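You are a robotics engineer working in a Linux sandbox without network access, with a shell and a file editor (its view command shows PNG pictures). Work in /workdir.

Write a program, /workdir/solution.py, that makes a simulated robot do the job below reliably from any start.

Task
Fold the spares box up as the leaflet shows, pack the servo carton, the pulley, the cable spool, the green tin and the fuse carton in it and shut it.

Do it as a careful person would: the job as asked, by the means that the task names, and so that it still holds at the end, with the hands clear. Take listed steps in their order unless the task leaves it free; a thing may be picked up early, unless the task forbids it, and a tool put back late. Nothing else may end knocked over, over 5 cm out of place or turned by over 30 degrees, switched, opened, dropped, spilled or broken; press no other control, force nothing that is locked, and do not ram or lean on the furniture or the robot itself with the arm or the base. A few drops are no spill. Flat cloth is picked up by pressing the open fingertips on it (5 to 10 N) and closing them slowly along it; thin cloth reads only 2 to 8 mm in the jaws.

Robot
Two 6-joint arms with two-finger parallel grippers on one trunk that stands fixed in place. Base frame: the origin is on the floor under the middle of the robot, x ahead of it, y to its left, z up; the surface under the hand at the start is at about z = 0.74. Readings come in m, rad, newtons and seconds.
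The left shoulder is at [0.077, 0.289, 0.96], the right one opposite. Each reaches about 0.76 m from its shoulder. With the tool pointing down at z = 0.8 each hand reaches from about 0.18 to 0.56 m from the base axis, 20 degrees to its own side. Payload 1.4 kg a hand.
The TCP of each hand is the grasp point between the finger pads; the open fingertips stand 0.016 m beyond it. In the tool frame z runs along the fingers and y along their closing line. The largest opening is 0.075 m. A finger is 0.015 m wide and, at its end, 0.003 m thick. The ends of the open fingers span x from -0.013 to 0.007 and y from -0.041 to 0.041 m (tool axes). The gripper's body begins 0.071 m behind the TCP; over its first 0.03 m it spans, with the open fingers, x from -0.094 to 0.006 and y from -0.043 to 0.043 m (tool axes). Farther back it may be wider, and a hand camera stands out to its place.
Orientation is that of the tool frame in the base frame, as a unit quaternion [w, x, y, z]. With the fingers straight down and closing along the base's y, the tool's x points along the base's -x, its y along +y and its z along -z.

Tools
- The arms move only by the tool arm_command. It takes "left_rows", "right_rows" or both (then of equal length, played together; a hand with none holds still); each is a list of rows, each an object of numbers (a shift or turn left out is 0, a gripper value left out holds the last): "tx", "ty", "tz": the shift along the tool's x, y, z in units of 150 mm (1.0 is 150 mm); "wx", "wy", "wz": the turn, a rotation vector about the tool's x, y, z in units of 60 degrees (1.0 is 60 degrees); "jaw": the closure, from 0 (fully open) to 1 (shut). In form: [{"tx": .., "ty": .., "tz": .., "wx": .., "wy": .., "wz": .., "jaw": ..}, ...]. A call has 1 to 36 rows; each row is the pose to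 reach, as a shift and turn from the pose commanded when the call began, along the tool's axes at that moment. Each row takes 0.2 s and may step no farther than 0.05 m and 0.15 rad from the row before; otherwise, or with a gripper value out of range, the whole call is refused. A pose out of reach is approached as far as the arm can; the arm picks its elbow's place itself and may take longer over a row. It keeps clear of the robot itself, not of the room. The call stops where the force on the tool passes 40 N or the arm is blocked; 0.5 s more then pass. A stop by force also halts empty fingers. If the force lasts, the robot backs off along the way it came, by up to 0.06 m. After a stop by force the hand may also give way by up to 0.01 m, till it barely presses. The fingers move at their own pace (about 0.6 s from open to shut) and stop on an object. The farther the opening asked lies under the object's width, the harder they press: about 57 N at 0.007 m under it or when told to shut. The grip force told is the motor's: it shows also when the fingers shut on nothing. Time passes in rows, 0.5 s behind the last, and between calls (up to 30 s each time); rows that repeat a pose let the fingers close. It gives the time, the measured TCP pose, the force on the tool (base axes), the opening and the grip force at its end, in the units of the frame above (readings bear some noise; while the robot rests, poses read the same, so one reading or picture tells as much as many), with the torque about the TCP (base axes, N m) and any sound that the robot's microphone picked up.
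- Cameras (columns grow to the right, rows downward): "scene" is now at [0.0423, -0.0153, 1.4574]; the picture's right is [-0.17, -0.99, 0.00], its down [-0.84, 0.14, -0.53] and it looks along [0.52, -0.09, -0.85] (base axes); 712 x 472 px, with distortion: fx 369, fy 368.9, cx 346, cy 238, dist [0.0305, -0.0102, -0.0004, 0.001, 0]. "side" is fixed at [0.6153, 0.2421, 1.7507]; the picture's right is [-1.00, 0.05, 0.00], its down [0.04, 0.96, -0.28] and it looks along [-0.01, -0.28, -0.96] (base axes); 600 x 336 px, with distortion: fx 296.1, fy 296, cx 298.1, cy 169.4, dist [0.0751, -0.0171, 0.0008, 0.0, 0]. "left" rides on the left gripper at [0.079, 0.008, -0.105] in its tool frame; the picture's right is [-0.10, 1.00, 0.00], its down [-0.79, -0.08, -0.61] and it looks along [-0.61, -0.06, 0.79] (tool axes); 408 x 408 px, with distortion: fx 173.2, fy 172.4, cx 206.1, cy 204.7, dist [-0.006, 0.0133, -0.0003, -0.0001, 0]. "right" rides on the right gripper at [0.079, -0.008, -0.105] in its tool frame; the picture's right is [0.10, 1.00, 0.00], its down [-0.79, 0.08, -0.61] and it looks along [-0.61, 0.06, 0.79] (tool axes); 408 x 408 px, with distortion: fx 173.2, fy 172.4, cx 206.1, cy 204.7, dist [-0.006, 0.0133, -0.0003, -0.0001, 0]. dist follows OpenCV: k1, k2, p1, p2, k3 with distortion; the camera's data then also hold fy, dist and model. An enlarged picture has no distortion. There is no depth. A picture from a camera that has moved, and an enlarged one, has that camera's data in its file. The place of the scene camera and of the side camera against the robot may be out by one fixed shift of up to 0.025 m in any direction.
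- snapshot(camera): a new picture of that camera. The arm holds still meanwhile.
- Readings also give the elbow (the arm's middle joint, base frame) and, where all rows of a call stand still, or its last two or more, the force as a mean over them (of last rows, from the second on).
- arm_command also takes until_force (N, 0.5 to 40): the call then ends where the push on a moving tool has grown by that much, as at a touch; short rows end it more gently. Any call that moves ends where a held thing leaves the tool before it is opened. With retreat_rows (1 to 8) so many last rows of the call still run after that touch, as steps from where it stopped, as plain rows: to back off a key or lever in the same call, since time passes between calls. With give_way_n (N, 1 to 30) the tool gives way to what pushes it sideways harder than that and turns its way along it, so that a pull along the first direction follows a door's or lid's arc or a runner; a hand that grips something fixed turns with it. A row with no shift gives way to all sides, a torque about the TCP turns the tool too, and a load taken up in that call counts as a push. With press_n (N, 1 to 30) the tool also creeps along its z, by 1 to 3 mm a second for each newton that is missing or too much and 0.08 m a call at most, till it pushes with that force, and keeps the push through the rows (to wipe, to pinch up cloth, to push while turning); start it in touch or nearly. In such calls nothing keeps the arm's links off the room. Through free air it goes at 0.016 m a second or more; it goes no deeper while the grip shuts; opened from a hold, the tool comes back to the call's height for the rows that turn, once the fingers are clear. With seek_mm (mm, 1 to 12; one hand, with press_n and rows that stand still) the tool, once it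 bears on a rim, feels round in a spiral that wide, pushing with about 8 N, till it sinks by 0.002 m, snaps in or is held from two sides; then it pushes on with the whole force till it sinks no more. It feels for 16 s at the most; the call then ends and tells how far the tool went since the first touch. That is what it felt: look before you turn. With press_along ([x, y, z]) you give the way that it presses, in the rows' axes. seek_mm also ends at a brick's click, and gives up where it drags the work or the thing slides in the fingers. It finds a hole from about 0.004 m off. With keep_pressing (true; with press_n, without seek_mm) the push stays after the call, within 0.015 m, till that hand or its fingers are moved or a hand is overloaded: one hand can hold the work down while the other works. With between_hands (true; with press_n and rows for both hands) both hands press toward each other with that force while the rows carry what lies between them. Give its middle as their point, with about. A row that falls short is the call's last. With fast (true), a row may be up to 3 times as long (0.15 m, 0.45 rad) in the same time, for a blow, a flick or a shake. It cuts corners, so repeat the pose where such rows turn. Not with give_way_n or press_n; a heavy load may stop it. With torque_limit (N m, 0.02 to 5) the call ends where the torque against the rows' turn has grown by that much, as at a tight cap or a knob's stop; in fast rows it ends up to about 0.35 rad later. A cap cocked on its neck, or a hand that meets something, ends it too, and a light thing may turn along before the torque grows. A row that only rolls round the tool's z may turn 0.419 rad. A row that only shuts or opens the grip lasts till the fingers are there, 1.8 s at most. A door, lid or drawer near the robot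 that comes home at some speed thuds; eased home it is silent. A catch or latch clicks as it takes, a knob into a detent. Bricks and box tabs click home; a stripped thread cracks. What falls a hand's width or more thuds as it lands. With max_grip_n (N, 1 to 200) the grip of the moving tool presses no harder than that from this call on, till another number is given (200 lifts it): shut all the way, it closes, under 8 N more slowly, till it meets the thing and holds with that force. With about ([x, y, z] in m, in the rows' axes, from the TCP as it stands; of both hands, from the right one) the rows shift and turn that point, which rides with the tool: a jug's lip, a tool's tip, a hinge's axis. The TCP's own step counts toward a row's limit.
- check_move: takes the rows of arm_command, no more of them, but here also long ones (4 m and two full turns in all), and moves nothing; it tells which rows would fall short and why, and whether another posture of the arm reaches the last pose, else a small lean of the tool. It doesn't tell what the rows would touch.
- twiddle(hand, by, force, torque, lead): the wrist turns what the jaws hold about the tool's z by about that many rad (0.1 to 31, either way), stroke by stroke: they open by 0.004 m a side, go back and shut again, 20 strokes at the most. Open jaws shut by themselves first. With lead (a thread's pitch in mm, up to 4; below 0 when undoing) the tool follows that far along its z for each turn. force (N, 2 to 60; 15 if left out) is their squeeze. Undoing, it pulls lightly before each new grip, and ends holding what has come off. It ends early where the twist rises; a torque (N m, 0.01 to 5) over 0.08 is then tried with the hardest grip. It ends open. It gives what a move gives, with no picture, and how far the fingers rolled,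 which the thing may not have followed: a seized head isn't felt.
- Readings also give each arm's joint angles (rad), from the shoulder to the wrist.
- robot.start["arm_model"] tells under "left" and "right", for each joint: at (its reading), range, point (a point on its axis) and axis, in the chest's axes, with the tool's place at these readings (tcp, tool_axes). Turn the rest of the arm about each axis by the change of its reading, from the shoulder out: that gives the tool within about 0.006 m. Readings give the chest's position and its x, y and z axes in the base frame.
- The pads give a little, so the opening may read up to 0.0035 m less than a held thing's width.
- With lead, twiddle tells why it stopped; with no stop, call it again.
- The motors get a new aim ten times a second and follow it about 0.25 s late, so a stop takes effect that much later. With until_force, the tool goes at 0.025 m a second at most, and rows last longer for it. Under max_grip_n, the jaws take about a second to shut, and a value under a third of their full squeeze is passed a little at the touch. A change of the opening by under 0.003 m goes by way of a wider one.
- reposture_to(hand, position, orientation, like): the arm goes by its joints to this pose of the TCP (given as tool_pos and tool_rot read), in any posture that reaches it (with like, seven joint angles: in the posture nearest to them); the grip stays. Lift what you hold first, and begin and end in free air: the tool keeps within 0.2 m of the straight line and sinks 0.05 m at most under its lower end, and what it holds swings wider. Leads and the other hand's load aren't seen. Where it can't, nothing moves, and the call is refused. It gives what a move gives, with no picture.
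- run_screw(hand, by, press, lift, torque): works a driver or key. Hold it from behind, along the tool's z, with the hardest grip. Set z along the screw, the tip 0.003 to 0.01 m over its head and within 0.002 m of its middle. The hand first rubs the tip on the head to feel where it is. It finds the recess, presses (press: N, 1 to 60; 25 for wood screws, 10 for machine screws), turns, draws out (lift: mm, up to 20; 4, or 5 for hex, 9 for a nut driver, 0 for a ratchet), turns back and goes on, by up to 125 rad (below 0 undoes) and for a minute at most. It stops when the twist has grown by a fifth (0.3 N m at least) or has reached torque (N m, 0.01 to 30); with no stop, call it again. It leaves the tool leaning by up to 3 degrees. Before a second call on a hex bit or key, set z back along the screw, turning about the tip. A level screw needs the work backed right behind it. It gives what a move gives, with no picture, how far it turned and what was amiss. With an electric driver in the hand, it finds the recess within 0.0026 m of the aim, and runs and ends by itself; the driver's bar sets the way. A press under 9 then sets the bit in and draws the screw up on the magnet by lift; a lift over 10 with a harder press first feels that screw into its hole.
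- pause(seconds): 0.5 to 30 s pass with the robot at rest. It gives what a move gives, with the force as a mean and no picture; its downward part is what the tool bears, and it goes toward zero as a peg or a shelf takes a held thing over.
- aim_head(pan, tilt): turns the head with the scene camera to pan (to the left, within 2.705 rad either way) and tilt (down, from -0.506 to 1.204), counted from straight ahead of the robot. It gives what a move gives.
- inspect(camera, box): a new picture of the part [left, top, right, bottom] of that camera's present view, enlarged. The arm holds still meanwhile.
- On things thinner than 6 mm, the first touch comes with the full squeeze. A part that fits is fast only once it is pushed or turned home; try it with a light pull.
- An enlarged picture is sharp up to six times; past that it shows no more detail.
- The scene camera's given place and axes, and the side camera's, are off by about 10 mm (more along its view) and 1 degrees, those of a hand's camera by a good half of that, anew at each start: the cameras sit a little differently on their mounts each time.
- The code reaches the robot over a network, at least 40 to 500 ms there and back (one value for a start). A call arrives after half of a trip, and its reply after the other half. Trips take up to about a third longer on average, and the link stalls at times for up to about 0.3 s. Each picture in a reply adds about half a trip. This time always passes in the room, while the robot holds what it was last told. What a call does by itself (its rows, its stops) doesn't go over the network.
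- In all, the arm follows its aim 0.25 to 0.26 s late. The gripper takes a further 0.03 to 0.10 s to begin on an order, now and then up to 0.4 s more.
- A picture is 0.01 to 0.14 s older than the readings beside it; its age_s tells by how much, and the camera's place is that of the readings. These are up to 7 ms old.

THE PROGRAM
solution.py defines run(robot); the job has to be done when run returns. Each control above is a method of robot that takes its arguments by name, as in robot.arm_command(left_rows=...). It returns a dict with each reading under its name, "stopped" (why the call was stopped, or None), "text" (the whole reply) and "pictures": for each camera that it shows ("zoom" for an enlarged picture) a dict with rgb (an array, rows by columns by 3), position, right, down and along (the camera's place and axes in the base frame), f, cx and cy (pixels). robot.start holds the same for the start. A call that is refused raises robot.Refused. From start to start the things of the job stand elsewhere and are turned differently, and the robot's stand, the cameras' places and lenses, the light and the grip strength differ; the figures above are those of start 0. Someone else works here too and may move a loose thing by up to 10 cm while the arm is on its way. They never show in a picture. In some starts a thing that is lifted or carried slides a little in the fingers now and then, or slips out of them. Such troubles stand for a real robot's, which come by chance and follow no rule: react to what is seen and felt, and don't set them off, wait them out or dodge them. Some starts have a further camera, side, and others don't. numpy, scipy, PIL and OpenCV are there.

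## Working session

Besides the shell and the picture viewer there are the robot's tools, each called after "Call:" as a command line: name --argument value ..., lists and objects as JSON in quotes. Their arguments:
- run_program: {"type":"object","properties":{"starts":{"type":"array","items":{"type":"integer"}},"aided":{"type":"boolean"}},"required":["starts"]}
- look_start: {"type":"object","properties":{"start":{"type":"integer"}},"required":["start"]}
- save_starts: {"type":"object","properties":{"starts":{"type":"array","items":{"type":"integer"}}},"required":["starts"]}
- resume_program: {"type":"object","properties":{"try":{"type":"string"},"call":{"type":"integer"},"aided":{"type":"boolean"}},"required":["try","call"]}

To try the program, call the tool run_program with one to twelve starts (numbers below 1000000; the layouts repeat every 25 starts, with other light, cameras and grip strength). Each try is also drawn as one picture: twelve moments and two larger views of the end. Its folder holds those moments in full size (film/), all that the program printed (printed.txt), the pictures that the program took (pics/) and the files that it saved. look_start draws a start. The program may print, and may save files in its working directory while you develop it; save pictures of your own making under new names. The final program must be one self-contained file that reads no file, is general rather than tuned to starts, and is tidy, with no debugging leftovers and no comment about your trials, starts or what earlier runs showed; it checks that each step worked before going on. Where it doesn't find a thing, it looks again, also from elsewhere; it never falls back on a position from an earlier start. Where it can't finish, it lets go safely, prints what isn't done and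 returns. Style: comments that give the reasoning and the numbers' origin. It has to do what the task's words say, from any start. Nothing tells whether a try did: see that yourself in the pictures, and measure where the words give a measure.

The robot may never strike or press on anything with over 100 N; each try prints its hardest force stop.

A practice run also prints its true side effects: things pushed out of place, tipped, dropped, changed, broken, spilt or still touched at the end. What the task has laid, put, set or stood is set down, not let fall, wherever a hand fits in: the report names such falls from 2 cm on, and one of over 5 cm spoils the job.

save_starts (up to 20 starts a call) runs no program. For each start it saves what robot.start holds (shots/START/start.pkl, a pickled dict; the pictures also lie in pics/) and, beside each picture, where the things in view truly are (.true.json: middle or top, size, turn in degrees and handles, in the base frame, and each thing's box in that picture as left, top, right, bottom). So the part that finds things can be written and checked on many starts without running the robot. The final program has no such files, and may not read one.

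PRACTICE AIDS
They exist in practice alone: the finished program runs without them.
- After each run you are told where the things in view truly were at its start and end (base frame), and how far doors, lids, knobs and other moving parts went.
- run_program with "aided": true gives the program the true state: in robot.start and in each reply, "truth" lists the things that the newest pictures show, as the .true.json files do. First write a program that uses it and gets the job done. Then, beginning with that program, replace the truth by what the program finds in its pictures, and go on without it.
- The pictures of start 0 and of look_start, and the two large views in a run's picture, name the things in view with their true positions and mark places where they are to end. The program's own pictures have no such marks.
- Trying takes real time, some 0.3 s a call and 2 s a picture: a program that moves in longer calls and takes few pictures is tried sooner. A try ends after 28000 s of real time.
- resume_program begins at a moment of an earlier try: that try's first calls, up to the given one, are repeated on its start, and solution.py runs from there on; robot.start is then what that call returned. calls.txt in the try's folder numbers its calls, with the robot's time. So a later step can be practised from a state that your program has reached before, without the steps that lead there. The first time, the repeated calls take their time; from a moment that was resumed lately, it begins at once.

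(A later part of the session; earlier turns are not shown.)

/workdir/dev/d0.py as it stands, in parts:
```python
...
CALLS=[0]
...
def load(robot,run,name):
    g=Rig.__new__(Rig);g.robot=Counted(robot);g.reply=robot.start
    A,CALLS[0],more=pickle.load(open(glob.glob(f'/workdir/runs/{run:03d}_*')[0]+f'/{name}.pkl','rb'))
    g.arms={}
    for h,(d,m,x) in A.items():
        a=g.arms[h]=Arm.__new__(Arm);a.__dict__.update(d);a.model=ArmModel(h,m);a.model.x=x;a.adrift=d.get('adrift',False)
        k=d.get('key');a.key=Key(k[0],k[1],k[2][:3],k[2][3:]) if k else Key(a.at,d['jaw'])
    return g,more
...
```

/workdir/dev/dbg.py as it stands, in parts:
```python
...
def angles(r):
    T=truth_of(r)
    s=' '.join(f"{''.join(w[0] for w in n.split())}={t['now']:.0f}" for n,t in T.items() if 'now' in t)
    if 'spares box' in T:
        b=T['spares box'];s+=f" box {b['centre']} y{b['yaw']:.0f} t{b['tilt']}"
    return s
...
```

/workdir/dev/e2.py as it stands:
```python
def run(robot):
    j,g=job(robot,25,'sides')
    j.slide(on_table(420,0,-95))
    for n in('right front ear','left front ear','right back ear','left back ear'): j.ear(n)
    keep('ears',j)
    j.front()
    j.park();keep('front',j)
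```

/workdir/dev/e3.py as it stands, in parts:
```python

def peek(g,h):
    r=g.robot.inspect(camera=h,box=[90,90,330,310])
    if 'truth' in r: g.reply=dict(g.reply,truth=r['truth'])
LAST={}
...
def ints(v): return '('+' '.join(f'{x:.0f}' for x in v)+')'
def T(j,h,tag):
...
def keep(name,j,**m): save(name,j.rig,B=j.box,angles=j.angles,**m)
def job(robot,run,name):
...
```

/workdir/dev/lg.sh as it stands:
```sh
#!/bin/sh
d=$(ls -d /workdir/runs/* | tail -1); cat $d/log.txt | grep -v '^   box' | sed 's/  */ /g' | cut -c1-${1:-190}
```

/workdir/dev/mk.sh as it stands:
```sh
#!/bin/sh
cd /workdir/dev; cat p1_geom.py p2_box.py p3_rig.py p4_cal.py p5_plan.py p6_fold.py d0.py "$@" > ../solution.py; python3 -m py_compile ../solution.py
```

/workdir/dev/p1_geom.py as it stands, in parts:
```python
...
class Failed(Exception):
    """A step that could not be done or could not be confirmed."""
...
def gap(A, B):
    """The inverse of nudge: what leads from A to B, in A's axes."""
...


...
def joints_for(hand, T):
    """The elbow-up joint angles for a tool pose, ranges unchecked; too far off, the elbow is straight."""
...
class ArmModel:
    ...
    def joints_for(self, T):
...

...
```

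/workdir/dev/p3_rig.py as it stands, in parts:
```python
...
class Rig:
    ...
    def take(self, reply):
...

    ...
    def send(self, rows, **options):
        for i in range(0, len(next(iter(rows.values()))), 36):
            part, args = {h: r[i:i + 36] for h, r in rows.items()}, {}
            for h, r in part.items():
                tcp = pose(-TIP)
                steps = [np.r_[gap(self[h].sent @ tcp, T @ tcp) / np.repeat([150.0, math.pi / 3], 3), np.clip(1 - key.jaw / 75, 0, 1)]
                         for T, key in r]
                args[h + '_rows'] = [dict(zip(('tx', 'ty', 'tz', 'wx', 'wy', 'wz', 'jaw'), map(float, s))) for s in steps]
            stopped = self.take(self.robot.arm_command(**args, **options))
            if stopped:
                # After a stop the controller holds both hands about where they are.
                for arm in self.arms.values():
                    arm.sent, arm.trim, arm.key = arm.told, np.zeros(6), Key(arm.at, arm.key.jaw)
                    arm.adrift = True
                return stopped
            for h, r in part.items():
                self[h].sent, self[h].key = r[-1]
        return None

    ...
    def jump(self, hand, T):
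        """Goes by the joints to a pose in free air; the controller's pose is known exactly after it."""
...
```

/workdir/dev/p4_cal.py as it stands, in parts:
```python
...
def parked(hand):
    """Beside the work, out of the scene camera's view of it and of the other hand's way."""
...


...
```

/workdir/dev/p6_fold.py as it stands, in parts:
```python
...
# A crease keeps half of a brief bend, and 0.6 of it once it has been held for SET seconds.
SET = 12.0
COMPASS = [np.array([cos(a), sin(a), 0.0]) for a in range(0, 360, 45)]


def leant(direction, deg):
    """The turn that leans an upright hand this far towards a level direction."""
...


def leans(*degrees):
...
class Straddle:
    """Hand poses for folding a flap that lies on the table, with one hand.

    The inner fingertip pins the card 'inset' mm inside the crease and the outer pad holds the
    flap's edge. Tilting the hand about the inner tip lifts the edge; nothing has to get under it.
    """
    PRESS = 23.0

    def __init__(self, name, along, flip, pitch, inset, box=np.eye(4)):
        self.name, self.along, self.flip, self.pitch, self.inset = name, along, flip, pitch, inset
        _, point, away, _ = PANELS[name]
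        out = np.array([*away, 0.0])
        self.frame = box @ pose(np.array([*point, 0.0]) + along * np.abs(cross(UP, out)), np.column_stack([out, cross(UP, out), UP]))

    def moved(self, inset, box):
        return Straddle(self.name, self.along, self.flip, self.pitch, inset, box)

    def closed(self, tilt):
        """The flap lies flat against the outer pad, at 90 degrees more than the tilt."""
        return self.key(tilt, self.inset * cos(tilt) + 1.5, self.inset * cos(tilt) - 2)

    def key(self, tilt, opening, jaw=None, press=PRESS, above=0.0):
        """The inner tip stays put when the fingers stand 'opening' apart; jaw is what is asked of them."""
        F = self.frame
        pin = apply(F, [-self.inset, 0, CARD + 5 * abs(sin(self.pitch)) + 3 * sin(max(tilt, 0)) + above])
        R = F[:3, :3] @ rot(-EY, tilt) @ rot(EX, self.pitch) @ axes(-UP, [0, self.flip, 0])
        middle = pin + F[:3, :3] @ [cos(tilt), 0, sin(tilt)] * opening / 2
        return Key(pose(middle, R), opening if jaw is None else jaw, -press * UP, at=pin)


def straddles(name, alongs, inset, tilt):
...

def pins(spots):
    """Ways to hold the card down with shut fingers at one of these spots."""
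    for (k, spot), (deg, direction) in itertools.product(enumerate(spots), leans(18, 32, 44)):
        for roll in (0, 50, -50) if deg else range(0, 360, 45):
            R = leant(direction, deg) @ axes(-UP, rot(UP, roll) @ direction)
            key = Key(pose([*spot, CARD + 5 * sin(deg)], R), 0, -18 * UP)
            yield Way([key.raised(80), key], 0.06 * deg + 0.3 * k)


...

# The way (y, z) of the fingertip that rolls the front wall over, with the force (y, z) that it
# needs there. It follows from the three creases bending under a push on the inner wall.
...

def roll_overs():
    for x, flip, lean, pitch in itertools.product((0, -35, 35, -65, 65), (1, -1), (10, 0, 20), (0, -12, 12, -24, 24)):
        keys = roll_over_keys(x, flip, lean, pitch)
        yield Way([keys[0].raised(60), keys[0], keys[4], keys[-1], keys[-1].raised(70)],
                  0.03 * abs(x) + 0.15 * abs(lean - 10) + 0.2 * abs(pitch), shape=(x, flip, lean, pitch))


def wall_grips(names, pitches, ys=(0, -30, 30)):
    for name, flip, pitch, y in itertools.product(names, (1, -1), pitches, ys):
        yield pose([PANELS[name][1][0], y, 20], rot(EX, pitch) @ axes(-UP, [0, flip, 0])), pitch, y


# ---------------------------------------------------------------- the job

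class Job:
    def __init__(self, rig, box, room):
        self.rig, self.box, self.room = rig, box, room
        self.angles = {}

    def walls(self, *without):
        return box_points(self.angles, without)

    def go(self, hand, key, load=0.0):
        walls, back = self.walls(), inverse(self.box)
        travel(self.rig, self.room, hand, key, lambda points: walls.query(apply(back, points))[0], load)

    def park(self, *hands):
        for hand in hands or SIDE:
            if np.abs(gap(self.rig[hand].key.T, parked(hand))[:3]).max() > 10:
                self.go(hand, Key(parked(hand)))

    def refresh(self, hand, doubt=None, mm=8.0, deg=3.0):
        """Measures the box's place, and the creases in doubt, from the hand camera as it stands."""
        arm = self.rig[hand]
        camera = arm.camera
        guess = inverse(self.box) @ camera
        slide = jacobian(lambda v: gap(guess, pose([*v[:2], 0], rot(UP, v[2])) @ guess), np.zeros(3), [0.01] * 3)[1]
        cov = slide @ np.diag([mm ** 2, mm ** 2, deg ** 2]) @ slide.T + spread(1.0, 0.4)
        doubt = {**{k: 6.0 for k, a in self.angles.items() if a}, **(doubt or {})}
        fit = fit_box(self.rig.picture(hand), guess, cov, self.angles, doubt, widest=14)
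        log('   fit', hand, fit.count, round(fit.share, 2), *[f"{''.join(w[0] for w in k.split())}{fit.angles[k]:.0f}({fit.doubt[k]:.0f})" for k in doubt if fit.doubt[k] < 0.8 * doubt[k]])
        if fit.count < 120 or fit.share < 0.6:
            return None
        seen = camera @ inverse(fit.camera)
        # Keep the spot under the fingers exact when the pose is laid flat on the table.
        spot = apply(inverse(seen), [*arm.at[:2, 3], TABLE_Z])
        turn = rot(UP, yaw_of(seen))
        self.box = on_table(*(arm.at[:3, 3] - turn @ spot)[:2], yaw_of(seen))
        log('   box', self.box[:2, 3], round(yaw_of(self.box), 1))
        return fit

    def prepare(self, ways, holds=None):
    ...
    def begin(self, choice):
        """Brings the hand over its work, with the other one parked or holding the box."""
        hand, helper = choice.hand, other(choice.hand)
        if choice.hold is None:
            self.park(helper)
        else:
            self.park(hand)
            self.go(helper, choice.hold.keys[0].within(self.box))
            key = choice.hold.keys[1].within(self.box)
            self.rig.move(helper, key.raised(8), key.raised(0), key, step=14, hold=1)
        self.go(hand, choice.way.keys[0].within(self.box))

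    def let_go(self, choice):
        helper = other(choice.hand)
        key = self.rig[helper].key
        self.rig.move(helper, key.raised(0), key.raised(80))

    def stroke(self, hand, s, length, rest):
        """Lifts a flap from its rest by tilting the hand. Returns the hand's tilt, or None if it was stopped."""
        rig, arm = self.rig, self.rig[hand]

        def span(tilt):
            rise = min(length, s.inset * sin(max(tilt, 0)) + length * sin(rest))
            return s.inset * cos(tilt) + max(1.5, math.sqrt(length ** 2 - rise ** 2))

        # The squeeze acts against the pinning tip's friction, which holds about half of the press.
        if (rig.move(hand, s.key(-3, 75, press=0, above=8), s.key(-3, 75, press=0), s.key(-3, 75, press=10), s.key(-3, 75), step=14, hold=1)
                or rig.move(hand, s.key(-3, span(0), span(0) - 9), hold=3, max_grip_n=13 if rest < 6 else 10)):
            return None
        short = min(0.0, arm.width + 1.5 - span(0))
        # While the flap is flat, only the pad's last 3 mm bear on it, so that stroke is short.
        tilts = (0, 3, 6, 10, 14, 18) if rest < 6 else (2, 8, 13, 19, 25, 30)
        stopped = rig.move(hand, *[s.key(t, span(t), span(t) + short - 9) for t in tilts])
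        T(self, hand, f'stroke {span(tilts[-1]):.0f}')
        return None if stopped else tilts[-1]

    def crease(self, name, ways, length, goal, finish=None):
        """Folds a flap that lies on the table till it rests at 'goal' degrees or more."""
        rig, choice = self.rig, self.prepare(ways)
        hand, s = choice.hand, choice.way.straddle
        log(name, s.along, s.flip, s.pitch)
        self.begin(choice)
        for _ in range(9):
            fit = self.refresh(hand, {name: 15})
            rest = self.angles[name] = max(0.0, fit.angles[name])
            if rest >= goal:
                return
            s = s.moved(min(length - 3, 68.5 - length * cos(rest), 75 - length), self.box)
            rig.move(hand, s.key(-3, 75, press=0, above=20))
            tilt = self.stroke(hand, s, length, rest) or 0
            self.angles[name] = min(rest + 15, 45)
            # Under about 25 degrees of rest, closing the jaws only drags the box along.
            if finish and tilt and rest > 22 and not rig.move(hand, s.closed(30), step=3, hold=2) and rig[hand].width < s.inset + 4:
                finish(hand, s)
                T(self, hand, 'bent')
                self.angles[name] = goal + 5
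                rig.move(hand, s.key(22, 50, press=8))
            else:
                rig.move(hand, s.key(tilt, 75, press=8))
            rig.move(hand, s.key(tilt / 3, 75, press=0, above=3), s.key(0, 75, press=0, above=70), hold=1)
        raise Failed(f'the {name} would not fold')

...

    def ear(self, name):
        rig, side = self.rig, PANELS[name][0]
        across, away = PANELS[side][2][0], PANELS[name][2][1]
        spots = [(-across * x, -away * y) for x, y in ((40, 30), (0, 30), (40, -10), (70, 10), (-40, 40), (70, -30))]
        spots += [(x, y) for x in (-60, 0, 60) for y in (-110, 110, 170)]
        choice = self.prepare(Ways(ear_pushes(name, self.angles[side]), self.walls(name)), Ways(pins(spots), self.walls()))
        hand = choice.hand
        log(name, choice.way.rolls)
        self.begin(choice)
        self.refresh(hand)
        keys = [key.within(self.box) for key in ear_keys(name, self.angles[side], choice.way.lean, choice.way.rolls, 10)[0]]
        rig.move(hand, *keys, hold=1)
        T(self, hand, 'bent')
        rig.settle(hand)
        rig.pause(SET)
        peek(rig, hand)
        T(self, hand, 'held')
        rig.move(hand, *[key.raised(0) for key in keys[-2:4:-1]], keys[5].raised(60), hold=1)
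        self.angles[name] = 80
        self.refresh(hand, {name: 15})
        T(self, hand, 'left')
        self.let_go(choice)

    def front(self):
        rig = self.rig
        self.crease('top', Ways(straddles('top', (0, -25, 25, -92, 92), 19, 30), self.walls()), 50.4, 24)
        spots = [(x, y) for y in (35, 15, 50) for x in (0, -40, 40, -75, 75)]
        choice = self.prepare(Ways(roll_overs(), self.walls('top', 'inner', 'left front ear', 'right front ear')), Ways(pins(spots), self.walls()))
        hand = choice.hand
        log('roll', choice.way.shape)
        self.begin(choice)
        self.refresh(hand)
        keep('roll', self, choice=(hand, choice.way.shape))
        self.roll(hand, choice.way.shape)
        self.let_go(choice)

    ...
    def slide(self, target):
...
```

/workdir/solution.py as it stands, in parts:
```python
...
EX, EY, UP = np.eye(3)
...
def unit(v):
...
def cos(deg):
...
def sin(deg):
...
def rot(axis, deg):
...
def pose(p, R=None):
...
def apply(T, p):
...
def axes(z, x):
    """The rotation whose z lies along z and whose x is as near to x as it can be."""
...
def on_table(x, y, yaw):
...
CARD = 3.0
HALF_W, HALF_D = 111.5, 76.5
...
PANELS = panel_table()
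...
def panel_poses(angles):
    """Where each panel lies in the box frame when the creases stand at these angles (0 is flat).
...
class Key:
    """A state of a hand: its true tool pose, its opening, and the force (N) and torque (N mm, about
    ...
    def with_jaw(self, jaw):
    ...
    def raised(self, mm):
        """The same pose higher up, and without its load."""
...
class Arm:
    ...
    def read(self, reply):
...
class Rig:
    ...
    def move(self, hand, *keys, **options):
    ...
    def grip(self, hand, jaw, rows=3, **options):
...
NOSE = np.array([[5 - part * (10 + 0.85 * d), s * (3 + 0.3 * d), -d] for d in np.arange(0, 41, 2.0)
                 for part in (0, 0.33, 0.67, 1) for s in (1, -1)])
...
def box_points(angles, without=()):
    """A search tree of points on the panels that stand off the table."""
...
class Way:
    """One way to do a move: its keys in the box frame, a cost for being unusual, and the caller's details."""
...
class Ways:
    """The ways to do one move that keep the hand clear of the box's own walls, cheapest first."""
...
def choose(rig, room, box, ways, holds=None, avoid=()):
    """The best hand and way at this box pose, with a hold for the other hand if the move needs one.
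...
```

```bash
cd /workdir/dev; python3 - <<'E'
s=open('p6_fold.py').read()
a=s.index('def pins(spots):');b=s.index('# The way (y, z) of the fingertip')
s=s[:a]+'''def wall_grips(names, pitches, ys=(0, -30, 30)):
    for name, flip, pitch, y in itertools.product(names, (1, -1), pitches, ys):
        yield pose([PANELS[name][1][0], y, 20], rot(EX, pitch) @ axes(-UP, [0, flip, 0])), pitch, y


def holds(spots, sides, ys):
    """Ways to hold the box down: shut fingers on one of these spots, or a grip on one of these sides."""
    for (k, spot), (deg, direction) in itertools.product(enumerate(spots), leans(18, 32, 44)):
        for roll in (0, 50, -50) if deg else range(0, 360, 45):
            R = leant(direction, deg) @ axes(-UP, rot(UP, roll) @ direction)
            key = Key(pose([*spot, CARD + 5 * sin(deg)], R), 0, -18 * UP)
            yield Way([key.raised(80), key], 0.06 * deg + 0.3 * k)
    for G, pitch, y in wall_grips(sides, (0, -15, 15, -30, 30, -42, 42), ys):
        key = Key(G, 30, -14 * UP)
        yield Way([key.raised(70), key], 1 + 0.04 * abs(pitch))


EAR_BEND = 138.0


def ear_keys(name, rest, lean, rolls, steps):
    """Shut fingers push an ear round its crease; the side wall rests at 'rest' degrees.

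    A push near the crease would tip the side inwards till the ear jams on the card below, so it
    lands 15 mm from the ear's end. Also returns how far the fingers overhang the ear on the whole.
    """
    side, (_, y), (_, away), outline = PANELS[name]
    across = PANELS[side][2][0]
    spot = [across * (HALF_W + 23), away * (max(abs(p[1]) for p in outline) - 15), CARD / 2]
    keys, overhang = [], []
    for part in np.linspace(0, 1, steps + 1):
        angle, roll = -20 + part * (EAR_BEND + 20), rolls[0] + part * (rolls[1] - rolls[0])
        R = lean @ axes(-UP, [across * sin(roll), -away * cos(roll), 0])
        # The push stands the side upright as it goes.
        E = panel_poses({side: np.interp(angle, [0, 60], [rest, 85]), name: angle})[name]
        push, nose = unit(E[:3, 2] * [1, 1, 0]), NOSE @ R.T
        low = nose[nose[:, 2] <= 16]
        lead = (low @ push).max()
        touch = np.average(low, axis=0, weights=np.exp(low @ push - lead)) * [1, 1, 0]
        touch += push * (lead - touch @ push)
        overhang.append((lead - (nose[:8] @ push).max()) / 16)
        keys.append(Key(pose(apply(E, spot) - touch - push * CARD / 2, R), 0, push * max(angle, 0) / EAR_BEND))
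    return keys, np.average(overhang, weights=np.linspace(2, 1, steps + 1))


def ear_pushes(name, rest):
    wall = box_points({PANELS[name][0]: 85}, [n for n in PANELS if n != PANELS[name][0]])
    for (deg, direction), first, turn in itertools.product(leans(14, 28), range(-180, 180, 30), (0, 70)):
        lean, rolls = leant(direction, deg), (first, first + turn)
        keys, overhang = ear_keys(name, rest, lean, rolls, 4)
        if overhang < 0.8 and wall.query(np.concatenate([apply(key.T, NOSE) for key in keys]))[0].min() > 6:
            yield Way([keys[0].raised(60), *keys, keys[2].raised(60)], 0.1 * deg + 0.02 * turn + 10 * overhang, lean=lean, rolls=rolls)


'''+s[b:]
a=s.index('def wall_grips(names',s.index('def roll_overs'));b=s.index('# ---------------------------------------------------------------- the job')
s=s[:a]+s[b:]
s=s.replace('''            self.rig.move(helper, key.raised(8), key.raised(0), key, step=14, hold=1)
''','''            if key.jaw:
                self.rig.move(helper, key.raised(0))
                self.rig.grip(helper, 0, 5, max_grip_n=200)
                self.rig.move(helper, key.with_jaw(0), hold=1)
            else:
                self.rig.move(helper, key.raised(8), key.raised(0), key, step=14, hold=1)
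''')
s=s.replace('''        self.rig.move(helper, key.raised(0), key.raised(80))
''','''        jaw = choice.hold.keys[1].jaw
        self.rig.move(helper, key.raised(0), *[key.raised(0).with_jaw(jaw)] * 3, key.raised(75).with_jaw(jaw))
''')
s=s.replace('''        spots = [(-across * x, -away * y) for x, y in ((40, 30), (0, 30), (40, -10), (70, 10), (-40, 40), (70, -30))]
        spots += [(x, y) for x in (-60, 0, 60) for y in (-110, 110, 170)]
        choice = self.prepare(Ways(ear_pushes(name, self.angles[side]), self.walls(name)), Ways(pins(spots), self.walls()))
''','''        choice = self.prepare(*self.ear_ways(name))
''').replace('''        across, away = PANELS[side][2][0], PANELS[name][2][1]
        choice''','''        choice''')
s=s.replace('''    def ear(self, name):''','''    def ear_ways(self, name):
        side = PANELS[name][0]
        across, away = PANELS[side][2][0], PANELS[name][2][1]
        spots = [(-across * x, -away * y) for x, y in ((40, 30), (0, 30), (70, -10), (-40, 40))]
        spots += [(x, y) for x in (-60, 60) for y in (-120, 110, 200)]
        return (Ways(ear_pushes(name, self.angles[side]), self.walls(name)),
                Ways(holds(spots, [s for s in SIDES if s != side], (0, -35, 35)), self.walls()))

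    def roll_ways(self):
        spots = [(x, y) for y in (35, 15, 50) for x in (0, -40, 40, -75, 75)]
        return (Ways(roll_overs(), self.walls('top', 'inner', 'left front ear', 'right front ear')),
                Ways(holds(spots, SIDES, (35, 10)), self.walls()))

    def ear(self, name):''')
s=s.replace('''        spots = [(x, y) for y in (35, 15, 50) for x in (0, -40, 40, -75, 75)]
        choice = self.prepare(Ways(roll_overs(), self.walls('top', 'inner', 'left front ear', 'right front ear')), Ways(pins(spots), self.walls()))
''','''        choice = self.prepare(*self.roll_ways())
''')
s=s.replace("SET = 12.0\n","SET = 12.0\nSIDES = ('left side', 'right side')\n")
open('p6_fold.py','w').write(s)
E
./mk.sh e3.py e2.py
cat > t7.py <<'E'
exec(open('/workdir/solution.py').read())
import time
log=print
class R: start={};Refused=Exception
j,g=job(R,25,'sides')
M={}
j.angles={'right side':79,'left side':79}
for name in('right front ear','left front ear','right back ear','left back ear'):
    M[name]=j.ear_ways(name);j.angles[name]=80
M['top']=(Ways(straddles('top', (0, -25, 25, -92, 92), 19, 30), j.walls()),None)
M['roll']=j.roll_ways()
print({k:len(v[0].ways) for k,v in M.items()})
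for b in ((385,0,-95),(420,0,-95),(440,0,-90),(400,-80,-110),(400,-100,-135),(350,-170,-135),(300,-200,-135),(400,-190,-90),(420,-190,-120),(380,-170,-160)):
  o=[]
  for k,v in M.items():
    c=choose(g,j.room,on_table(*b),*v);o.append('-' if c is None else f"{c.hand[0]}{c.score:.0f}/{c.way.cost:.0f}{'w' if c.hold and c.hold.keys[1].jaw else ''}")
  print(b,*o)
E
time python3 t7.py
```

```text
{'right front ear': 313, 'left front ear': 313, 'right back ear': 310, 'left back ear': 310, 'top': 22, 'roll': 150}
(385, 0, -95) r19/5 l20/5 r22/3 l22/3 r-2/10 -
(420, 0, -95) r20/4 l21/4 r22/3 l21/4 l16/5 l-2/8
(440, 0, -90) r20/4 l21/4 r21/4 l21/4 r19/6 l15/8
(400, -80, -110) r19/5 l21/4 r22/3 l19/6 r17/6 l13/6
(400, -100, -135) r11/9 l22/3 r22/2 r16/8 r23/2 l22/2
(350, -170, -135) - l22/3 r22/2 r19/3 r12/1 l15/6
(300, -200, -135) - l21/3 r22/2 r15/2 - l0/8
(400, -190, -90) r20/3 l17/6 r21/3 l19/6 r22/0 -
(420, -190, -120) r17/5 l22/3 r21/3 r15/8 r23/2 l17/4
(380, -170, -160) r-2/9 l22/3 r21/3 r20/4 r23/2 l17/0
real	0m27.566s
user	0m25.864s
sys	0m1.640s
```

```bash
cd /workdir/dev; sed -i 's/on_table(420,0,-95)/on_table(436,10,-92)/' e2.py; ./mk.sh e3.py e2.py
```

```text
(no output)
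```

Call:
resume_program --try "025_start16" --call 121 --aided true

```text
start 16: the program crashed; ended at 409 s after 64 calls; force stops 2, the hardest at 45 N; side effects: none; picture: runs/026_start16/film.png
truly, at the start (base frame, m): spares box middle [0.343, 0.111, 0.741], turned -84.0 degrees; servo carton middle [0.406, 0.399, 0.757], turned 139.0 degrees; spares box inside top [0.345, 0.112, 0.743], turned -84.0 degrees; pulley middle [0.334, 0.469, 0.756], turned 139.0 degrees; cable spool middle [0.473, 0.474, 0.756], turned 139.0 degrees; green tin middle [0.412, 0.559, 0.756], turned 139.0 degrees; fuse carton middle [0.526, 0.551, 0.755], turned 139.0 degrees; spares box right front ear middle [0.257, -0.033, 0.741], turned to -0.0 degrees (shut 90.0, open 0.0); spares box front wall middle [0.244, 0.1, 0.741], turned to -0.0 degrees (shut 90.0, open 0.0); spares box wall top middle [0.219, 0.098, 0.741], turned to -0.0 degrees (shut 90.0, open 0.0); spares box inner wall middle [0.193, 0.095, 0.741], turned to -0.0 degrees (shut 90.0, open 0.0); spares box right side middle [0.358, -0.022, 0.741], turned to 0.0 degrees (shut 90.0, open 0.0); spares tray middle [0.432, 0.503, 0.746], turned 139.0 degrees; spares box left side middle [0.328, 0.245, 0.741], turned to 0.0 degrees (shut 90.0, open 0.0); spares box right back ear middle [0.456, -0.011, 0.741], turned to 0.0 degrees (shut 90.0, open 0.0); spares box back wall middle [0.442, 0.122, 0.741], turned to -0.0 degrees (shut 90.0, open 0.0)
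truly, at the end (base frame, m): spares box middle [0.35, 0.135, 0.741], turned -86.0 degrees; servo carton middle [0.406, 0.399, 0.757], turned 139.0 degrees; spares box inside top [0.352, 0.135, 0.743], turned -86.0 degrees; pulley middle [0.334, 0.469, 0.756], turned 139.0 degrees; cable spool middle [0.473, 0.474, 0.756], turned 139.0 degrees; green tin middle [0.412, 0.559, 0.756], turned 139.0 degrees; fuse carton middle [0.526, 0.551, 0.755], turned 139.0 degrees; spares box right front ear middle [0.258, 0.004, 0.76], turned to -2.6 degrees (shut 90.0, open 0.0); spares box right side middle [0.359, 0.012, 0.761], turned to 59.3 degrees (shut 90.0, open 0.0); spares box front wall middle [0.251, 0.128, 0.742], turned to 0.5 degrees (shut 90.0, open 0.0); spares box wall top middle [0.225, 0.126, 0.742], turned to -0.0 degrees (shut 90.0, open 0.0); spares box inner wall middle [0.2, 0.124, 0.742], turned to -0.0 degrees (shut 90.0, open 0.0); spares box right back ear middle [0.457, 0.018, 0.76], turned to -4.6 degrees (shut 90.0, open 0.0); spares box back wall middle [0.449, 0.142, 0.742], turned to 0.1 degrees (shut 90.0, open 0.0); spares box left front ear middle [0.239, 0.261, 0.742], turned to 0.4 degrees (shut 90.0, open 0.0); spares box left side middle [0.34, 0.269, 0.742], turned to 0.3 degrees (shut 90.0, open 0.0)
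truly, parts that move: spares box right front ear turns from 90 (shut) to 0 (open) degrees: -0 at the start, -5.3 to -0 on the way, -2.6 at the end; spares box front wall turns from 90 (shut) to 0 (open) degrees: -0 at the start, -0 to 0.7 on the way, 0.5 at the end; spares box wall top turns from 90 (shut) to 0 (open) degrees: -0 at the start, -0 to -0 on the way, -0 at the end; spares box inner wall turns from 90 (shut) to 0 (open) degrees: -0 at the start, -0 to -0 on the way, -0 at the end; spares box right side turns from 90 (shut) to 0 (open) degrees: 0 at the start, 0 to 137.2 on the way, 59.3 at the end; spares box left side turns from 90 (shut) to 0 (open) degrees: 0 at the start, 0 to 0.3 on the way, 0.3 at the end; spares box right back ear turns from 90 (shut) to 0 (open) degrees: 0 at the start, -5.2 to 0.1 on the way, -4.6 at the end; spares box back wall turns from 90 (shut) to 0 (open) degrees: -0 at the start, -0 to 0.2 on the way, 0.1 at the end
Traceback (most recent call last):
  File "solution.py", line 1405, in run
    j.front()
    ~~~~~~~^^
  File "solution.py", line 1285, in front
    self.crease('top', Ways(straddles('top', (0, -25, 25, -92, 92), 19, 30), self.walls()), 50.4, 24)
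    ~~~~~~~~~~~^^^^^^^^^^^^^^^^^^^^^^^^^^^^^^^^^^^^^^^^^^^^^^^^^^^^^^^^^^^^^^^^^^^^^^^^^^^^^^^^^^^^^^
  File "solution.py", line 1225, in crease
    rest = self.angles[name] = max(0.0, fit.angles[name])
                                        ^^^^^^^^^^
AttributeError: 'NoneType' object has no attribute 'angles'
```

```bash
/workdir/dev/lg.sh
```

```text
choice left 25.0 0.0 None
 !! 122 left hand out of reach, approached as far as the arm can: row 1 (row 1: joint 4 at its end (1 is at the shoulder); short by 0.011 m and 0.035 rad)
 fit left 87 0.1
 !! 126 left hand out of reach, approached as far as the arm can: row 6 (row 6: joint 4 at its end (1 is at the shoulder); short by 0.007 m and 0.0 rad)
 !! 128 left hand out of reach, approached as far as the arm can: row 1 (row 1: joint 4 at its end (1 is at the shoulder); short by 0.01 m and 0.0 rad)
 fit left 0 0.0
129 slid t238 at(-81 22 28) lag(-31 -22 62) 15d w39.9 F(1 0 0) rbe=-2 rs=75 box (350 134 742 -86 0) 
choice right 19.8 3.6001722076758256 0.6
right front ear (-120, -120)
 fit right 0 0.0
134 bent t256 at(62 -41 28) lag(-3 -3 -1) 1d w0.1 F(0 -1 1) rbe=-5 rs=60 rfe=-2 
138 held t271 at(59 -44 27) lag(0 -0 -0) 0d w0.1 F(0 0 0) 
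 fit right 48 0.12
140 left t274 at(72 -108 84) lag(4 6 4) 2d w0.1 F(-1 -1 -0) 
choice left 20.8 3.6000286402423756 0.6
left front ear (-120, -120)
 fit left 36 0.05
147 bent t296 at(-141 -102 7) lag(0 0 0) 0d w0.0 F(-1 -0 1) stopped in row 5 (left hand): the force on the tool passed its limit a
149 held t308 at(-141 -102 6) lag(0 0 0) 0d w0.0 F(0 -0 0) 
 fit left 67 0.08
151 left t312 at(-77 -104 82) lag(1 2 6) 1d w0.0 F(0 1 -1) 
choice right 20.6 3.9315634970744417 0.0
right back ear (0, 0)
 fit right 50 0.15
160 bent t336 at(80 47 21) lag(-4 8 6) 2d w0.1 F(-0 0 -0) 
165 held t352 at(77 55 29) lag(-1 -1 -2) 0d w0.1 F(0 -1 0) 
 fit right 53 0.14
167 left t355 at(83 106 88) lag(4 -4 -0) 1d w0.1 F(1 1 -1) 
choice left 21.1 3.929632004159898 0.0
left back ear (0, 0)
 fit left 0 0.0
174 bent t379 at(-81 46 22) lag(5 8 4) 2d w0.0 F(2 4 -1) 
179 held t395 at(-76 55 28) lag(-0 -1 -1) 0d w0.0 F(-0 -0 -0) 
 fit left 15 0.02
181 left t398 at(-80 109 92) lag(-7 -7 -4) 2d w0.0 F(-0 1 -1) 
saved ears after call 182
choice left 18.3 1.0 None
top -25 -1 0
 fit left 4 0.01
```

```bash
cd /workdir/dev; python3 - <<'E'
s=open('p3_rig.py').read()
s=s.replace('''            if stopped:
                # After a stop the controller holds both hands about where they are.
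''','''            if not stopped and 'out of reach' in self.reply['text']:
                # The controller gave up on some rows; only a last row that fell short matters.
                if any(np.linalg.norm(gap(self[h].told, r[-1][0])[:3]) > 25 + np.linalg.norm(r[-1][1].load[:3]) * 4 for h, r in part.items()):
                    stopped = 'out of reach'
                for h in part:
                    self[h].adrift = True
            if stopped:
                # After a stop the controller holds both hands about where they are.
''')
open('p3_rig.py','w').write(s)
s=open('p6_fold.py').read()
s=s.replace('''        if fit.count < 120 or fit.share < 0.6:
            return None
''','''        if fit.count > 60 and fit.share < 0.4:
            raise Failed('lost')
        if fit.count < 120 or fit.share < 0.6:
            return None
''')
open('p6_fold.py','w').write(s)
E
cat > e2.py <<'E'
def run(robot):
    j,g=job(robot,9,'cal')
    g.jump('left',parked('left'))
    j.side('right side');j.side('left side')
    j.slide(on_table(436,10,-92));keep('sides',j)
    for n in('right front ear','left front ear','right back ear','left back ear'): j.ear(n)
    keep('ears',j)
    j.front()
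    j.park();keep('front',j)
E
./mk.sh e3.py e2.py
```

```text
(no output)
```

Call:
resume_program --try "009_start16" --call 39 --aided true

```text
start 16: the program crashed; ended at 206 s after 91 calls; force stops 9, the hardest at 40 N; side effects: none; picture: runs/027_start16/film.png
truly, at the start (base frame, m): spares box middle [0.343, 0.111, 0.741], turned -84.0 degrees; servo carton middle [0.406, 0.399, 0.757], turned 139.0 degrees; spares box inside top [0.345, 0.112, 0.743], turned -84.0 degrees; pulley middle [0.334, 0.469, 0.756], turned 139.0 degrees; cable spool middle [0.473, 0.474, 0.756], turned 139.0 degrees; green tin middle [0.412, 0.559, 0.756], turned 139.0 degrees; fuse carton middle [0.526, 0.551, 0.755], turned 139.0 degrees; spares box right front ear middle [0.257, -0.033, 0.741], turned to -0.0 degrees (shut 90.0, open 0.0); spares box front wall middle [0.244, 0.1, 0.741], turned to -0.0 degrees (shut 90.0, open 0.0); spares box wall top middle [0.219, 0.098, 0.741], turned to -0.0 degrees (shut 90.0, open 0.0); spares box inner wall middle [0.193, 0.095, 0.741], turned to -0.0 degrees (shut 90.0, open 0.0); spares box right side middle [0.358, -0.022, 0.741], turned to 0.0 degrees (shut 90.0, open 0.0); spares tray middle [0.432, 0.503, 0.746], turned 139.0 degrees; spares box left side middle [0.328, 0.245, 0.741], turned to 0.0 degrees (shut 90.0, open 0.0); spares box right back ear middle [0.456, -0.011, 0.741], turned to 0.0 degrees (shut 90.0, open 0.0); spares box back wall middle [0.442, 0.122, 0.741], turned to -0.0 degrees (shut 90.0, open 0.0)
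truly, at the end (base frame, m): spares box middle [0.343, 0.126, 0.742], turned -83.0 degrees; servo carton middle [0.406, 0.399, 0.757], turned 139.0 degrees; spares box inside top [0.345, 0.127, 0.743], turned -83.0 degrees; pulley middle [0.334, 0.469, 0.756], turned 139.0 degrees; cable spool middle [0.473, 0.474, 0.756], turned 139.0 degrees; green tin middle [0.412, 0.559, 0.756], turned 139.0 degrees; fuse carton middle [0.526, 0.551, 0.755], turned 139.0 degrees; spares box left side middle [0.327, 0.26, 0.742], turned to 0.2 degrees (shut 90.0, open 0.0); spares box left back ear middle [0.425, 0.271, 0.742], turned to 0.4 degrees (shut 90.0, open 0.0); spares box left front ear middle [0.226, 0.247, 0.742], turned to 0.2 degrees (shut 90.0, open 0.0); spares box back wall middle [0.442, 0.139, 0.742], turned to 0.0 degrees (shut 90.0, open 0.0); spares box front wall middle [0.244, 0.114, 0.742], turned to 0.0 degrees (shut 90.0, open 0.0); spares box wall top middle [0.219, 0.111, 0.742], turned to -0.0 degrees (shut 90.0, open 0.0); spares box left lid wing middle [0.522, 0.274, 0.742], turned to 0.1 degrees (shut 90.0, open 0.0); spares box inner wall middle [0.194, 0.108, 0.742], turned to -0.0 degrees (shut 90.0, open 0.0); spares box lid middle [0.535, 0.15, 0.742], turned to -0.0 degrees (shut 90.0, open 0.0)
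truly, parts that move: spares box right front ear turns from 90 (shut) to 0 (open) degrees: -0 at the start, -4 to -0 on the way, -1.1 at the end; spares box front wall turns from 90 (shut) to 0 (open) degrees: -0 at the start, -0 to 0.2 on the way, 0 at the end; spares box wall top turns from 90 (shut) to 0 (open) degrees: -0 at the start, -0 to -0 on the way, -0 at the end; spares box inner wall turns from 90 (shut) to 0 (open) degrees: -0 at the start, -0 to -0 on the way, -0 at the end; spares box right side turns from 90 (shut) to 0 (open) degrees: 0 at the start, 0 to 136.8 on the way, 80 at the end; spares box left side turns from 90 (shut) to 0 (open) degrees: 0 at the start, 0 to 0.2 on the way, 0.2 at the end; spares box right back ear turns from 90 (shut) to 0 (open) degrees: 0 at the start, -4 to 0.1 on the way, -1.1 at the end; spares box back wall turns from 90 (shut) to 0 (open) degrees: -0 at the start, -0 to 0.1 on the way, 0 at the end
Traceback (most recent call last):
  File "solution.py", line 1411, in run
    j.side('right side');j.side('left side')
                         ~~~~~~^^^^^^^^^^^^^
  File "solution.py", line 1256, in side
    self.crease(name, Ways(straddles(name, (0,), 24, 49), self.walls(name)), 45, 72, finish)
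    ~~~~~~~~~~~^^^^^^^^^^^^^^^^^^^^^^^^^^^^^^^^^^^^^^^^^^^^^^^^^^^^^^^^^^^^^^^^^^^^^^^^^^^^^
  File "solution.py", line 1249, in crease
    raise Failed(f'the {name} would not fold')
<run_path>.Failed: the left side would not fold
```

```bash
/workdir/dev/lg.sh
```

```text
choice left 10.5 0.0 None
right side 0 -1 0
 fit left 596 0.99 rs-1(1)
47 stroke 67 t84 at(120 1 11) lag(-0 -1 3) 1d w61.8 F(2 1 22) rs=29 box (343 109 741 -84 0) 
 fit left 597 0.99 rs8(1)
54 stroke 62 t94 at(113 -1 16) lag(2 1 4) 1d w57.1 F(1 1 22) rs=57 box (344 107 741 -84 0) 
 fit left 561 0.99 rs22(1)
61 stroke 56 t104 at(107 -2 14) lag(2 2 4) 1d w49.8 F(1 1 19) rs=76 
 fit left 494 0.99 rs38(1)
69 stroke 39 t116 at(97 -3 10) lag(2 3 5) 1d w30.7 F(3 0 20) rs=107 box (344 120 741 -84 0) 
72 bent t132 at(89 -3 9) lag(-1 3 5) 1d w15.9 F(3 -0 19) rs=136 rbe=-2 rfe=-3 
 fit left 390 0.95 rs81(1)
choice left 10.1 0.0 None
left side 0 1 0
 fit left 622 1.0 rs76(1) ls-1(1)
 fit left 622 0.99 rs77(1) ls-1(1)
 fit left 620 1.0 rs77(1) ls-0(1)
 fit left 617 0.99 rs76(1) ls-0(1)
 fit left 631 0.99 rs76(1) ls-0(1)
 fit left 620 0.99 rs76(1) ls0(1)
 fit left 614 0.98 rs76(1) ls-0(1)
 fit left 616 0.99 rs76(1) ls-0(1)
 fit left 620 0.99 rs76(1) ls-0(1)
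```

```bash
cd /workdir/runs/027_start16; ls; sed -n 74,84p calls.txt; cat printed.txt | head; grep -h "stopped" ../0{22,23,24,25}*/log.txt | cut -c1-330 | head
```

```text
calls.txt
film
film.png
log.txt
pics
printed.txt
solution.py
74 135.7 s arm_command
75 135.8 s snapshot
76 138.6 s arm_command
77 138.7 s snapshot
78 140.3 s arm_command
79 141.9 s arm_command
80 143.0 s arm_command
81 144.3 s arm_command
82 146.2 s arm_command
83 146.3 s snapshot
84 147.8 s arm_command
Traceback (most recent call last):
  File "solution.py", line 1411, in run
    j.side('right side');j.side('left side')
                         ~~~~~~^^^^^^^^^^^^^
  File "solution.py", line 1256, in side
    self.crease(name, Ways(straddles(name, (0,), 24, 49), self.walls(name)), 45, 72, finish)
88 grip t377 at [-123.    -2.4    6. ] lag [0. 0. 0.] 0deg w69.0 g0 F [ 0  1 28]  box[344. 112. 742.] y-84 t0 stopped in row 4 (left hand): the force on the tool passed its limit a
62 close t115 at [131.7   4.3  24.2] lag [0. 0. 0.] 0deg w57.6 g0 F [0 1 4] rs=29 box[345. 109. 741.] y-84 t0 stopped in row 4 (left hand): the force on the tool passed its limit a
65 stroke 34 t121 at [127.9   3.5  20.8] lag [0. 0. 0.] 0deg w36.5 g0 F [ 2  1 -1] rs=29 box[345. 110. 741.] y-84 t0 stopped in row 6 (left hand): the arm was blocked (hand on something o
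83 stroke 62 t154 at [-123.9   -0.9    6. ] lag [0. 0. 0.] 0deg w65.4 g0 F [0 1 1] ls=10 box[341. 129. 741.] y-84 t0 stopped in row 1 (left hand): the force on the tool passed its limit a
83 bent t154 at [-123.9   -0.9    6. ] lag [0. 0. 0.] 0deg w65.4 g0 F [0 1 1] ls=10 box[341. 129. 741.] y-84 t0 stopped in row 1 (left hand): the force on the tool passed its limit a
88 bent t161 at [-125.4   -1.5    6. ] lag [0. 0. 0.] 0deg w71.7 g0 F [0 0 0] ls=12 box[341. 129. 741.] y-84 t0 stopped in row 2 (left hand): the force on the tool passed its limit a
```

```bash
cd /workdir/dev; cat >> e3.py <<'E'
def anew(robot,n,B,angles,run=9):
    j,g=job(robot,run,'cal');CALLS[0]=n
    g.take(robot.start)
    for h,a in g.arms.items():
        a.sent=a.told;a.key=Key(a.at,a.width);a.trim=np.zeros(6);g.jump(h,a.at)
    j.box=on_table(*B);j.angles=angles
    return j,g
E
cat > e2.py <<'E'
def run(robot):
    j,g=anew(robot,77,(337,123,-84),{'right side':79})
    j.refresh('left');h='left'
    s=Straddle('left side',0,1,0,23.5,j.box)
    def L(tag):
        T(j,h,tag);log('     lag mrad',ints(1000*(joints_for(h,g[h].sent)-g[h].q)),'tq',ints(g[h].torque),g.reply['stopped'] or '')
        return g.reply['stopped']
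    g.move(h,s.key(-3,75,press=0,above=8),hold=1);L('above')
    for p in(0,8,14,19,23):
        g.move(h,s.key(-3,75,press=p),hold=2)
        if L(p):break
    g.move(h,s.key(-3,68.5,59.5),hold=3,max_grip_n=13);L('grip')
    for P in (19,15):
        g.move(h,s.key(-3,75,press=0,above=20),hold=1)
        g.move(h,s.key(-3,75,press=0,above=8),s.key(-3,75,press=0),s.key(-3,75,press=10),s.key(-3,75,press=P),step=14,hold=1);L(P)
        g.move(h,s.key(-3,68.5,59.5,press=P),hold=3,max_grip_n=P/2);L('grip')
E
./mk.sh e3.py e2.py
```

```text
(no output)
```

Call:
resume_program --try "027_start16" --call 77

```text
start 16: the program ran to its end; ended at 157 s after 16 calls; force stops 2, the hardest at 40 N; side effects: spares box is still touched; spares box left side is still touched; picture: runs/028_start16/film.png
truly, at the start (base frame, m): spares box middle [0.343, 0.111, 0.741], turned -84.0 degrees; servo carton middle [0.406, 0.399, 0.757], turned 139.0 degrees; spares box inside top [0.345, 0.112, 0.743], turned -84.0 degrees; pulley middle [0.334, 0.469, 0.756], turned 139.0 degrees; cable spool middle [0.473, 0.474, 0.756], turned 139.0 degrees; green tin middle [0.412, 0.559, 0.756], turned 139.0 degrees; fuse carton middle [0.526, 0.551, 0.755], turned 139.0 degrees; spares box right front ear middle [0.257, -0.033, 0.741], turned to -0.0 degrees (shut 90.0, open 0.0); spares box front wall middle [0.244, 0.1, 0.741], turned to -0.0 degrees (shut 90.0, open 0.0); spares box wall top middle [0.219, 0.098, 0.741], turned to -0.0 degrees (shut 90.0, open 0.0); spares box inner wall middle [0.193, 0.095, 0.741], turned to -0.0 degrees (shut 90.0, open 0.0); spares box right side middle [0.358, -0.022, 0.741], turned to 0.0 degrees (shut 90.0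, open 0.0); spares tray middle [0.432, 0.503, 0.746], turned 139.0 degrees; spares box left side middle [0.328, 0.245, 0.741], turned to 0.0 degrees (shut 90.0, open 0.0); spares box right back ear middle [0.456, -0.011, 0.741], turned to 0.0 degrees (shut 90.0, open 0.0); spares box back wall middle [0.442, 0.122, 0.741], turned to -0.0 degrees (shut 90.0, open 0.0)
truly, at the end (base frame, m): spares box middle [0.344, 0.136, 0.741], turned -85.0 degrees; servo carton middle [0.406, 0.399, 0.757], turned 139.0 degrees; spares box inside top [0.346, 0.137, 0.743], turned -85.0 degrees; pulley middle [0.334, 0.469, 0.756], turned 139.0 degrees; cable spool middle [0.473, 0.474, 0.756], turned 139.0 degrees; green tin middle [0.412, 0.559, 0.756], turned 139.0 degrees; fuse carton middle [0.526, 0.551, 0.755], turned 139.0 degrees; spares box left side middle [0.333, 0.27, 0.741], turned to 0.0 degrees (shut 90.0, open 0.0); spares box left back ear middle [0.431, 0.279, 0.742], turned to 0.2 degrees (shut 90.0, open 0.0); spares box left front ear middle [0.231, 0.261, 0.742], turned to 0.2 degrees (shut 90.0, open 0.0); spares box back wall middle [0.443, 0.145, 0.742], turned to 0.1 degrees (shut 90.0, open 0.0); spares box front wall middle [0.246, 0.128, 0.742], turned to 0.1 degrees (shut 90.0, open 0.0); spares box wall top middle [0.22, 0.125, 0.742], turned to -0.0 degrees (shut 90.0, open 0.0); spares box left lid wing middle [0.529, 0.278, 0.742], turned to 0.0 degrees (shut 90.0, open 0.0); spares box inner wall middle [0.195, 0.123, 0.742], turned to -0.0 degrees (shut 90.0, open 0.0); spares box lid middle [0.537, 0.154, 0.742], turned to -0.1 degrees (shut 90.0, open 0.0)
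truly, parts that move: spares box right front ear turns from 90 (shut) to 0 (open) degrees: -0 at the start, -0 to -0 on the way, -0 at the end; spares box front wall turns from 90 (shut) to 0 (open) degrees: -0 at the start, -0 to 0.3 on the way, 0.1 at the end; spares box wall top turns from 90 (shut) to 0 (open) degrees: -0 at the start, -0 to -0 on the way, -0 at the end; spares box inner wall turns from 90 (shut) to 0 (open) degrees: -0 at the start, -0 to -0 on the way, -0 at the end; spares box right side turns from 90 (shut) to 0 (open) degrees: 0 at the start, 0 to 130.5 on the way, 75.6 at the end; spares box left side turns from 90 (shut) to 0 (open) degrees: 0 at the start, 0 to 0.2 on the way, 0 at the end; spares box right back ear turns from 90 (shut) to 0 (open) degrees: 0 at the start, 0 to 0.1 on the way, 0.1 at the end; spares box back wall turns from 90 (shut) to 0 (open) degrees: -0 at the start, -0 to 0.1 on the way, 0.1 at the end
```

```bash
/workdir/dev/lg.sh 400
```

```text
 fit left 662 0.99 rs73(1)
81 above t142 at(-126 1 11) lag(0 -1 -2) 1d w74.9 F(0 0 -1) 
 lag mrad (-3 5 4 -5 -9 -7) tq (-30 20 0) 
82 0 t143 at(-126 2 5) lag(1 -2 -4) 1d w74.8 F(1 0 6) 
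 lag mrad (-2 12 6 -13 -9 -5) tq (220 10 40) 
83 8 t144 at(-127 1 4) lag(2 -1 -3) 1d w74.4 F(3 1 11) 
 lag mrad (-5 35 19 -38 24 -5) tq (420 120 0) 
84 14 t145 at(-128 2 3) lag(2 -2 -2) 1d w74.4 F(2 -0 17) 
 lag mrad (-5 53 28 -56 52 -11) tq (140 70 10) 
85 19 t147 at(-128 1 3) lag(2 -1 -2) 1d w74.4 F(2 0 21) 
 lag mrad (-6 68 36 -70 77 -13) tq (-100 100 30) 
86 23 t148 at(-128 1 2) lag(3 -1 -1) 1d w74.4 F(3 -0 24) 
 lag mrad (-4 81 41 -81 99 -12) tq (-150 120 20) 
87 grip t149 at(-123 -2 6) lag(0 0 0) 0d w69.1 F(0 -0 -1) stopped in row 2 (left hand): the force on the tool passed its limit a
 lag mrad (0 0 0 0 0 0) tq (-50 30 40) stopped in row 2 (left hand): the force on the tool passed its limit at 40 N (the readings are from after the stop); the commanded pose is now the measured one
89 19 t152 at(-129 3 3) lag(4 -3 -2) 2d w74.7 F(1 -1 24) 
 lag mrad (-3 69 35 -63 74 -3) tq (-340 70 -10) 
90 grip t152 at(-126 1 6) lag(0 0 0) 0d w71.8 F(1 1 1) stopped in row 1 (left hand): the force on the tool passed its limit a
 lag mrad (0 0 0 0 0 0) tq (-10 20 30) stopped in row 1 (left hand): the force on the tool passed its limit at 40 N (the readings are from after the stop); the commanded pose is now the measured one
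92 15 t155 at(-129 5 3) lag(4 -5 -2) 2d w73.9 F(2 -0 18) 
 lag mrad (-1 54 35 -54 53 -5) tq (-130 100 120) 
93 grip t157 at(-127 4 3) lag(5 -4 -2) 2d w68.0 F(1 0 19) 
 lag mrad (4 56 31 -52 50 -0) tq (-410 80 -20) 
```

```bash
cd /workdir/dev; python3 - <<'E'
s=open('p6_fold.py').read()
a=s.index("        # The squeeze acts against the pinning");b=s.index("        short = min(0.0, arm.width")
s=s[:a]+'''        # The jaws take up their slack under a light press, since tips that slide under load trip the
        # force stop. The squeeze acts against the pinning tip's friction, about half of the press.
        reach = span(0)
        if (rig.move(hand, s.key(-3, 75, press=0, above=8), s.key(-3, 75, press=0), *[s.key(-3, 75, press=6)] * 2,
                     *[s.key(-3, reach, reach - 2, press=6)] * 4, s.key(-3, reach, reach - 2, press=press / 1.5),
                     *[s.key(-3, reach, reach - 2, press=press)] * 2, *[s.key(-3, reach, reach - 9, press=press)] * 2,
                     step=14, max_grip_n=press * (0.55 if rest < 6 else 0.44))):
            T(self, hand, 'stopped')
            return None
'''+s[b:]
s=s.replace("def stroke(self, hand, s, length, rest):","def stroke(self, hand, s, length, rest):").replace("        def span(tilt):","        press = s.press\n\n        def span(tilt):")
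s=s.replace("    PRESS = 23.0\n\n","\n").replace("pitch, inset, box=np.eye(4)):\n        self.name, self.along, self.flip, self.pitch, self.inset = name, along, flip, pitch, inset",
"pitch, inset, box=np.eye(4), press=23.0):\n        self.name, self.along, self.flip, self.pitch, self.inset, self.press = name, along, flip, pitch, inset, press")
s=s.replace("self.pitch, inset, box)","self.pitch, inset, box, self.press)").replace("press=PRESS, above","press=None, above").replace("-press * UP, at=pin)","-(self.press if press is None else press) * UP, at=pin)")
s=s.replace("            tilt = self.stroke(hand, s, length, rest) or 0\n","""            tilt = self.stroke(hand, s, length, rest) or 0
            if not tilt:
                s.press = max(15.0, s.press - 3)
""")
open('p6_fold.py','w').write(s)
E
cat > e2.py <<'E'
def run(robot):
    j,g=anew(robot,77,(337,123,-84),{'right side':76})
    j.side('left side')
    j.slide(on_table(436,10,-92));keep('sides',j)
    for n in('right front ear','left front ear','right back ear','left back ear'): j.ear(n)
    keep('ears',j)
    j.front()
    j.park();keep('front',j)
E
./mk.sh e3.py e2.py
```

```text
(no output)
```

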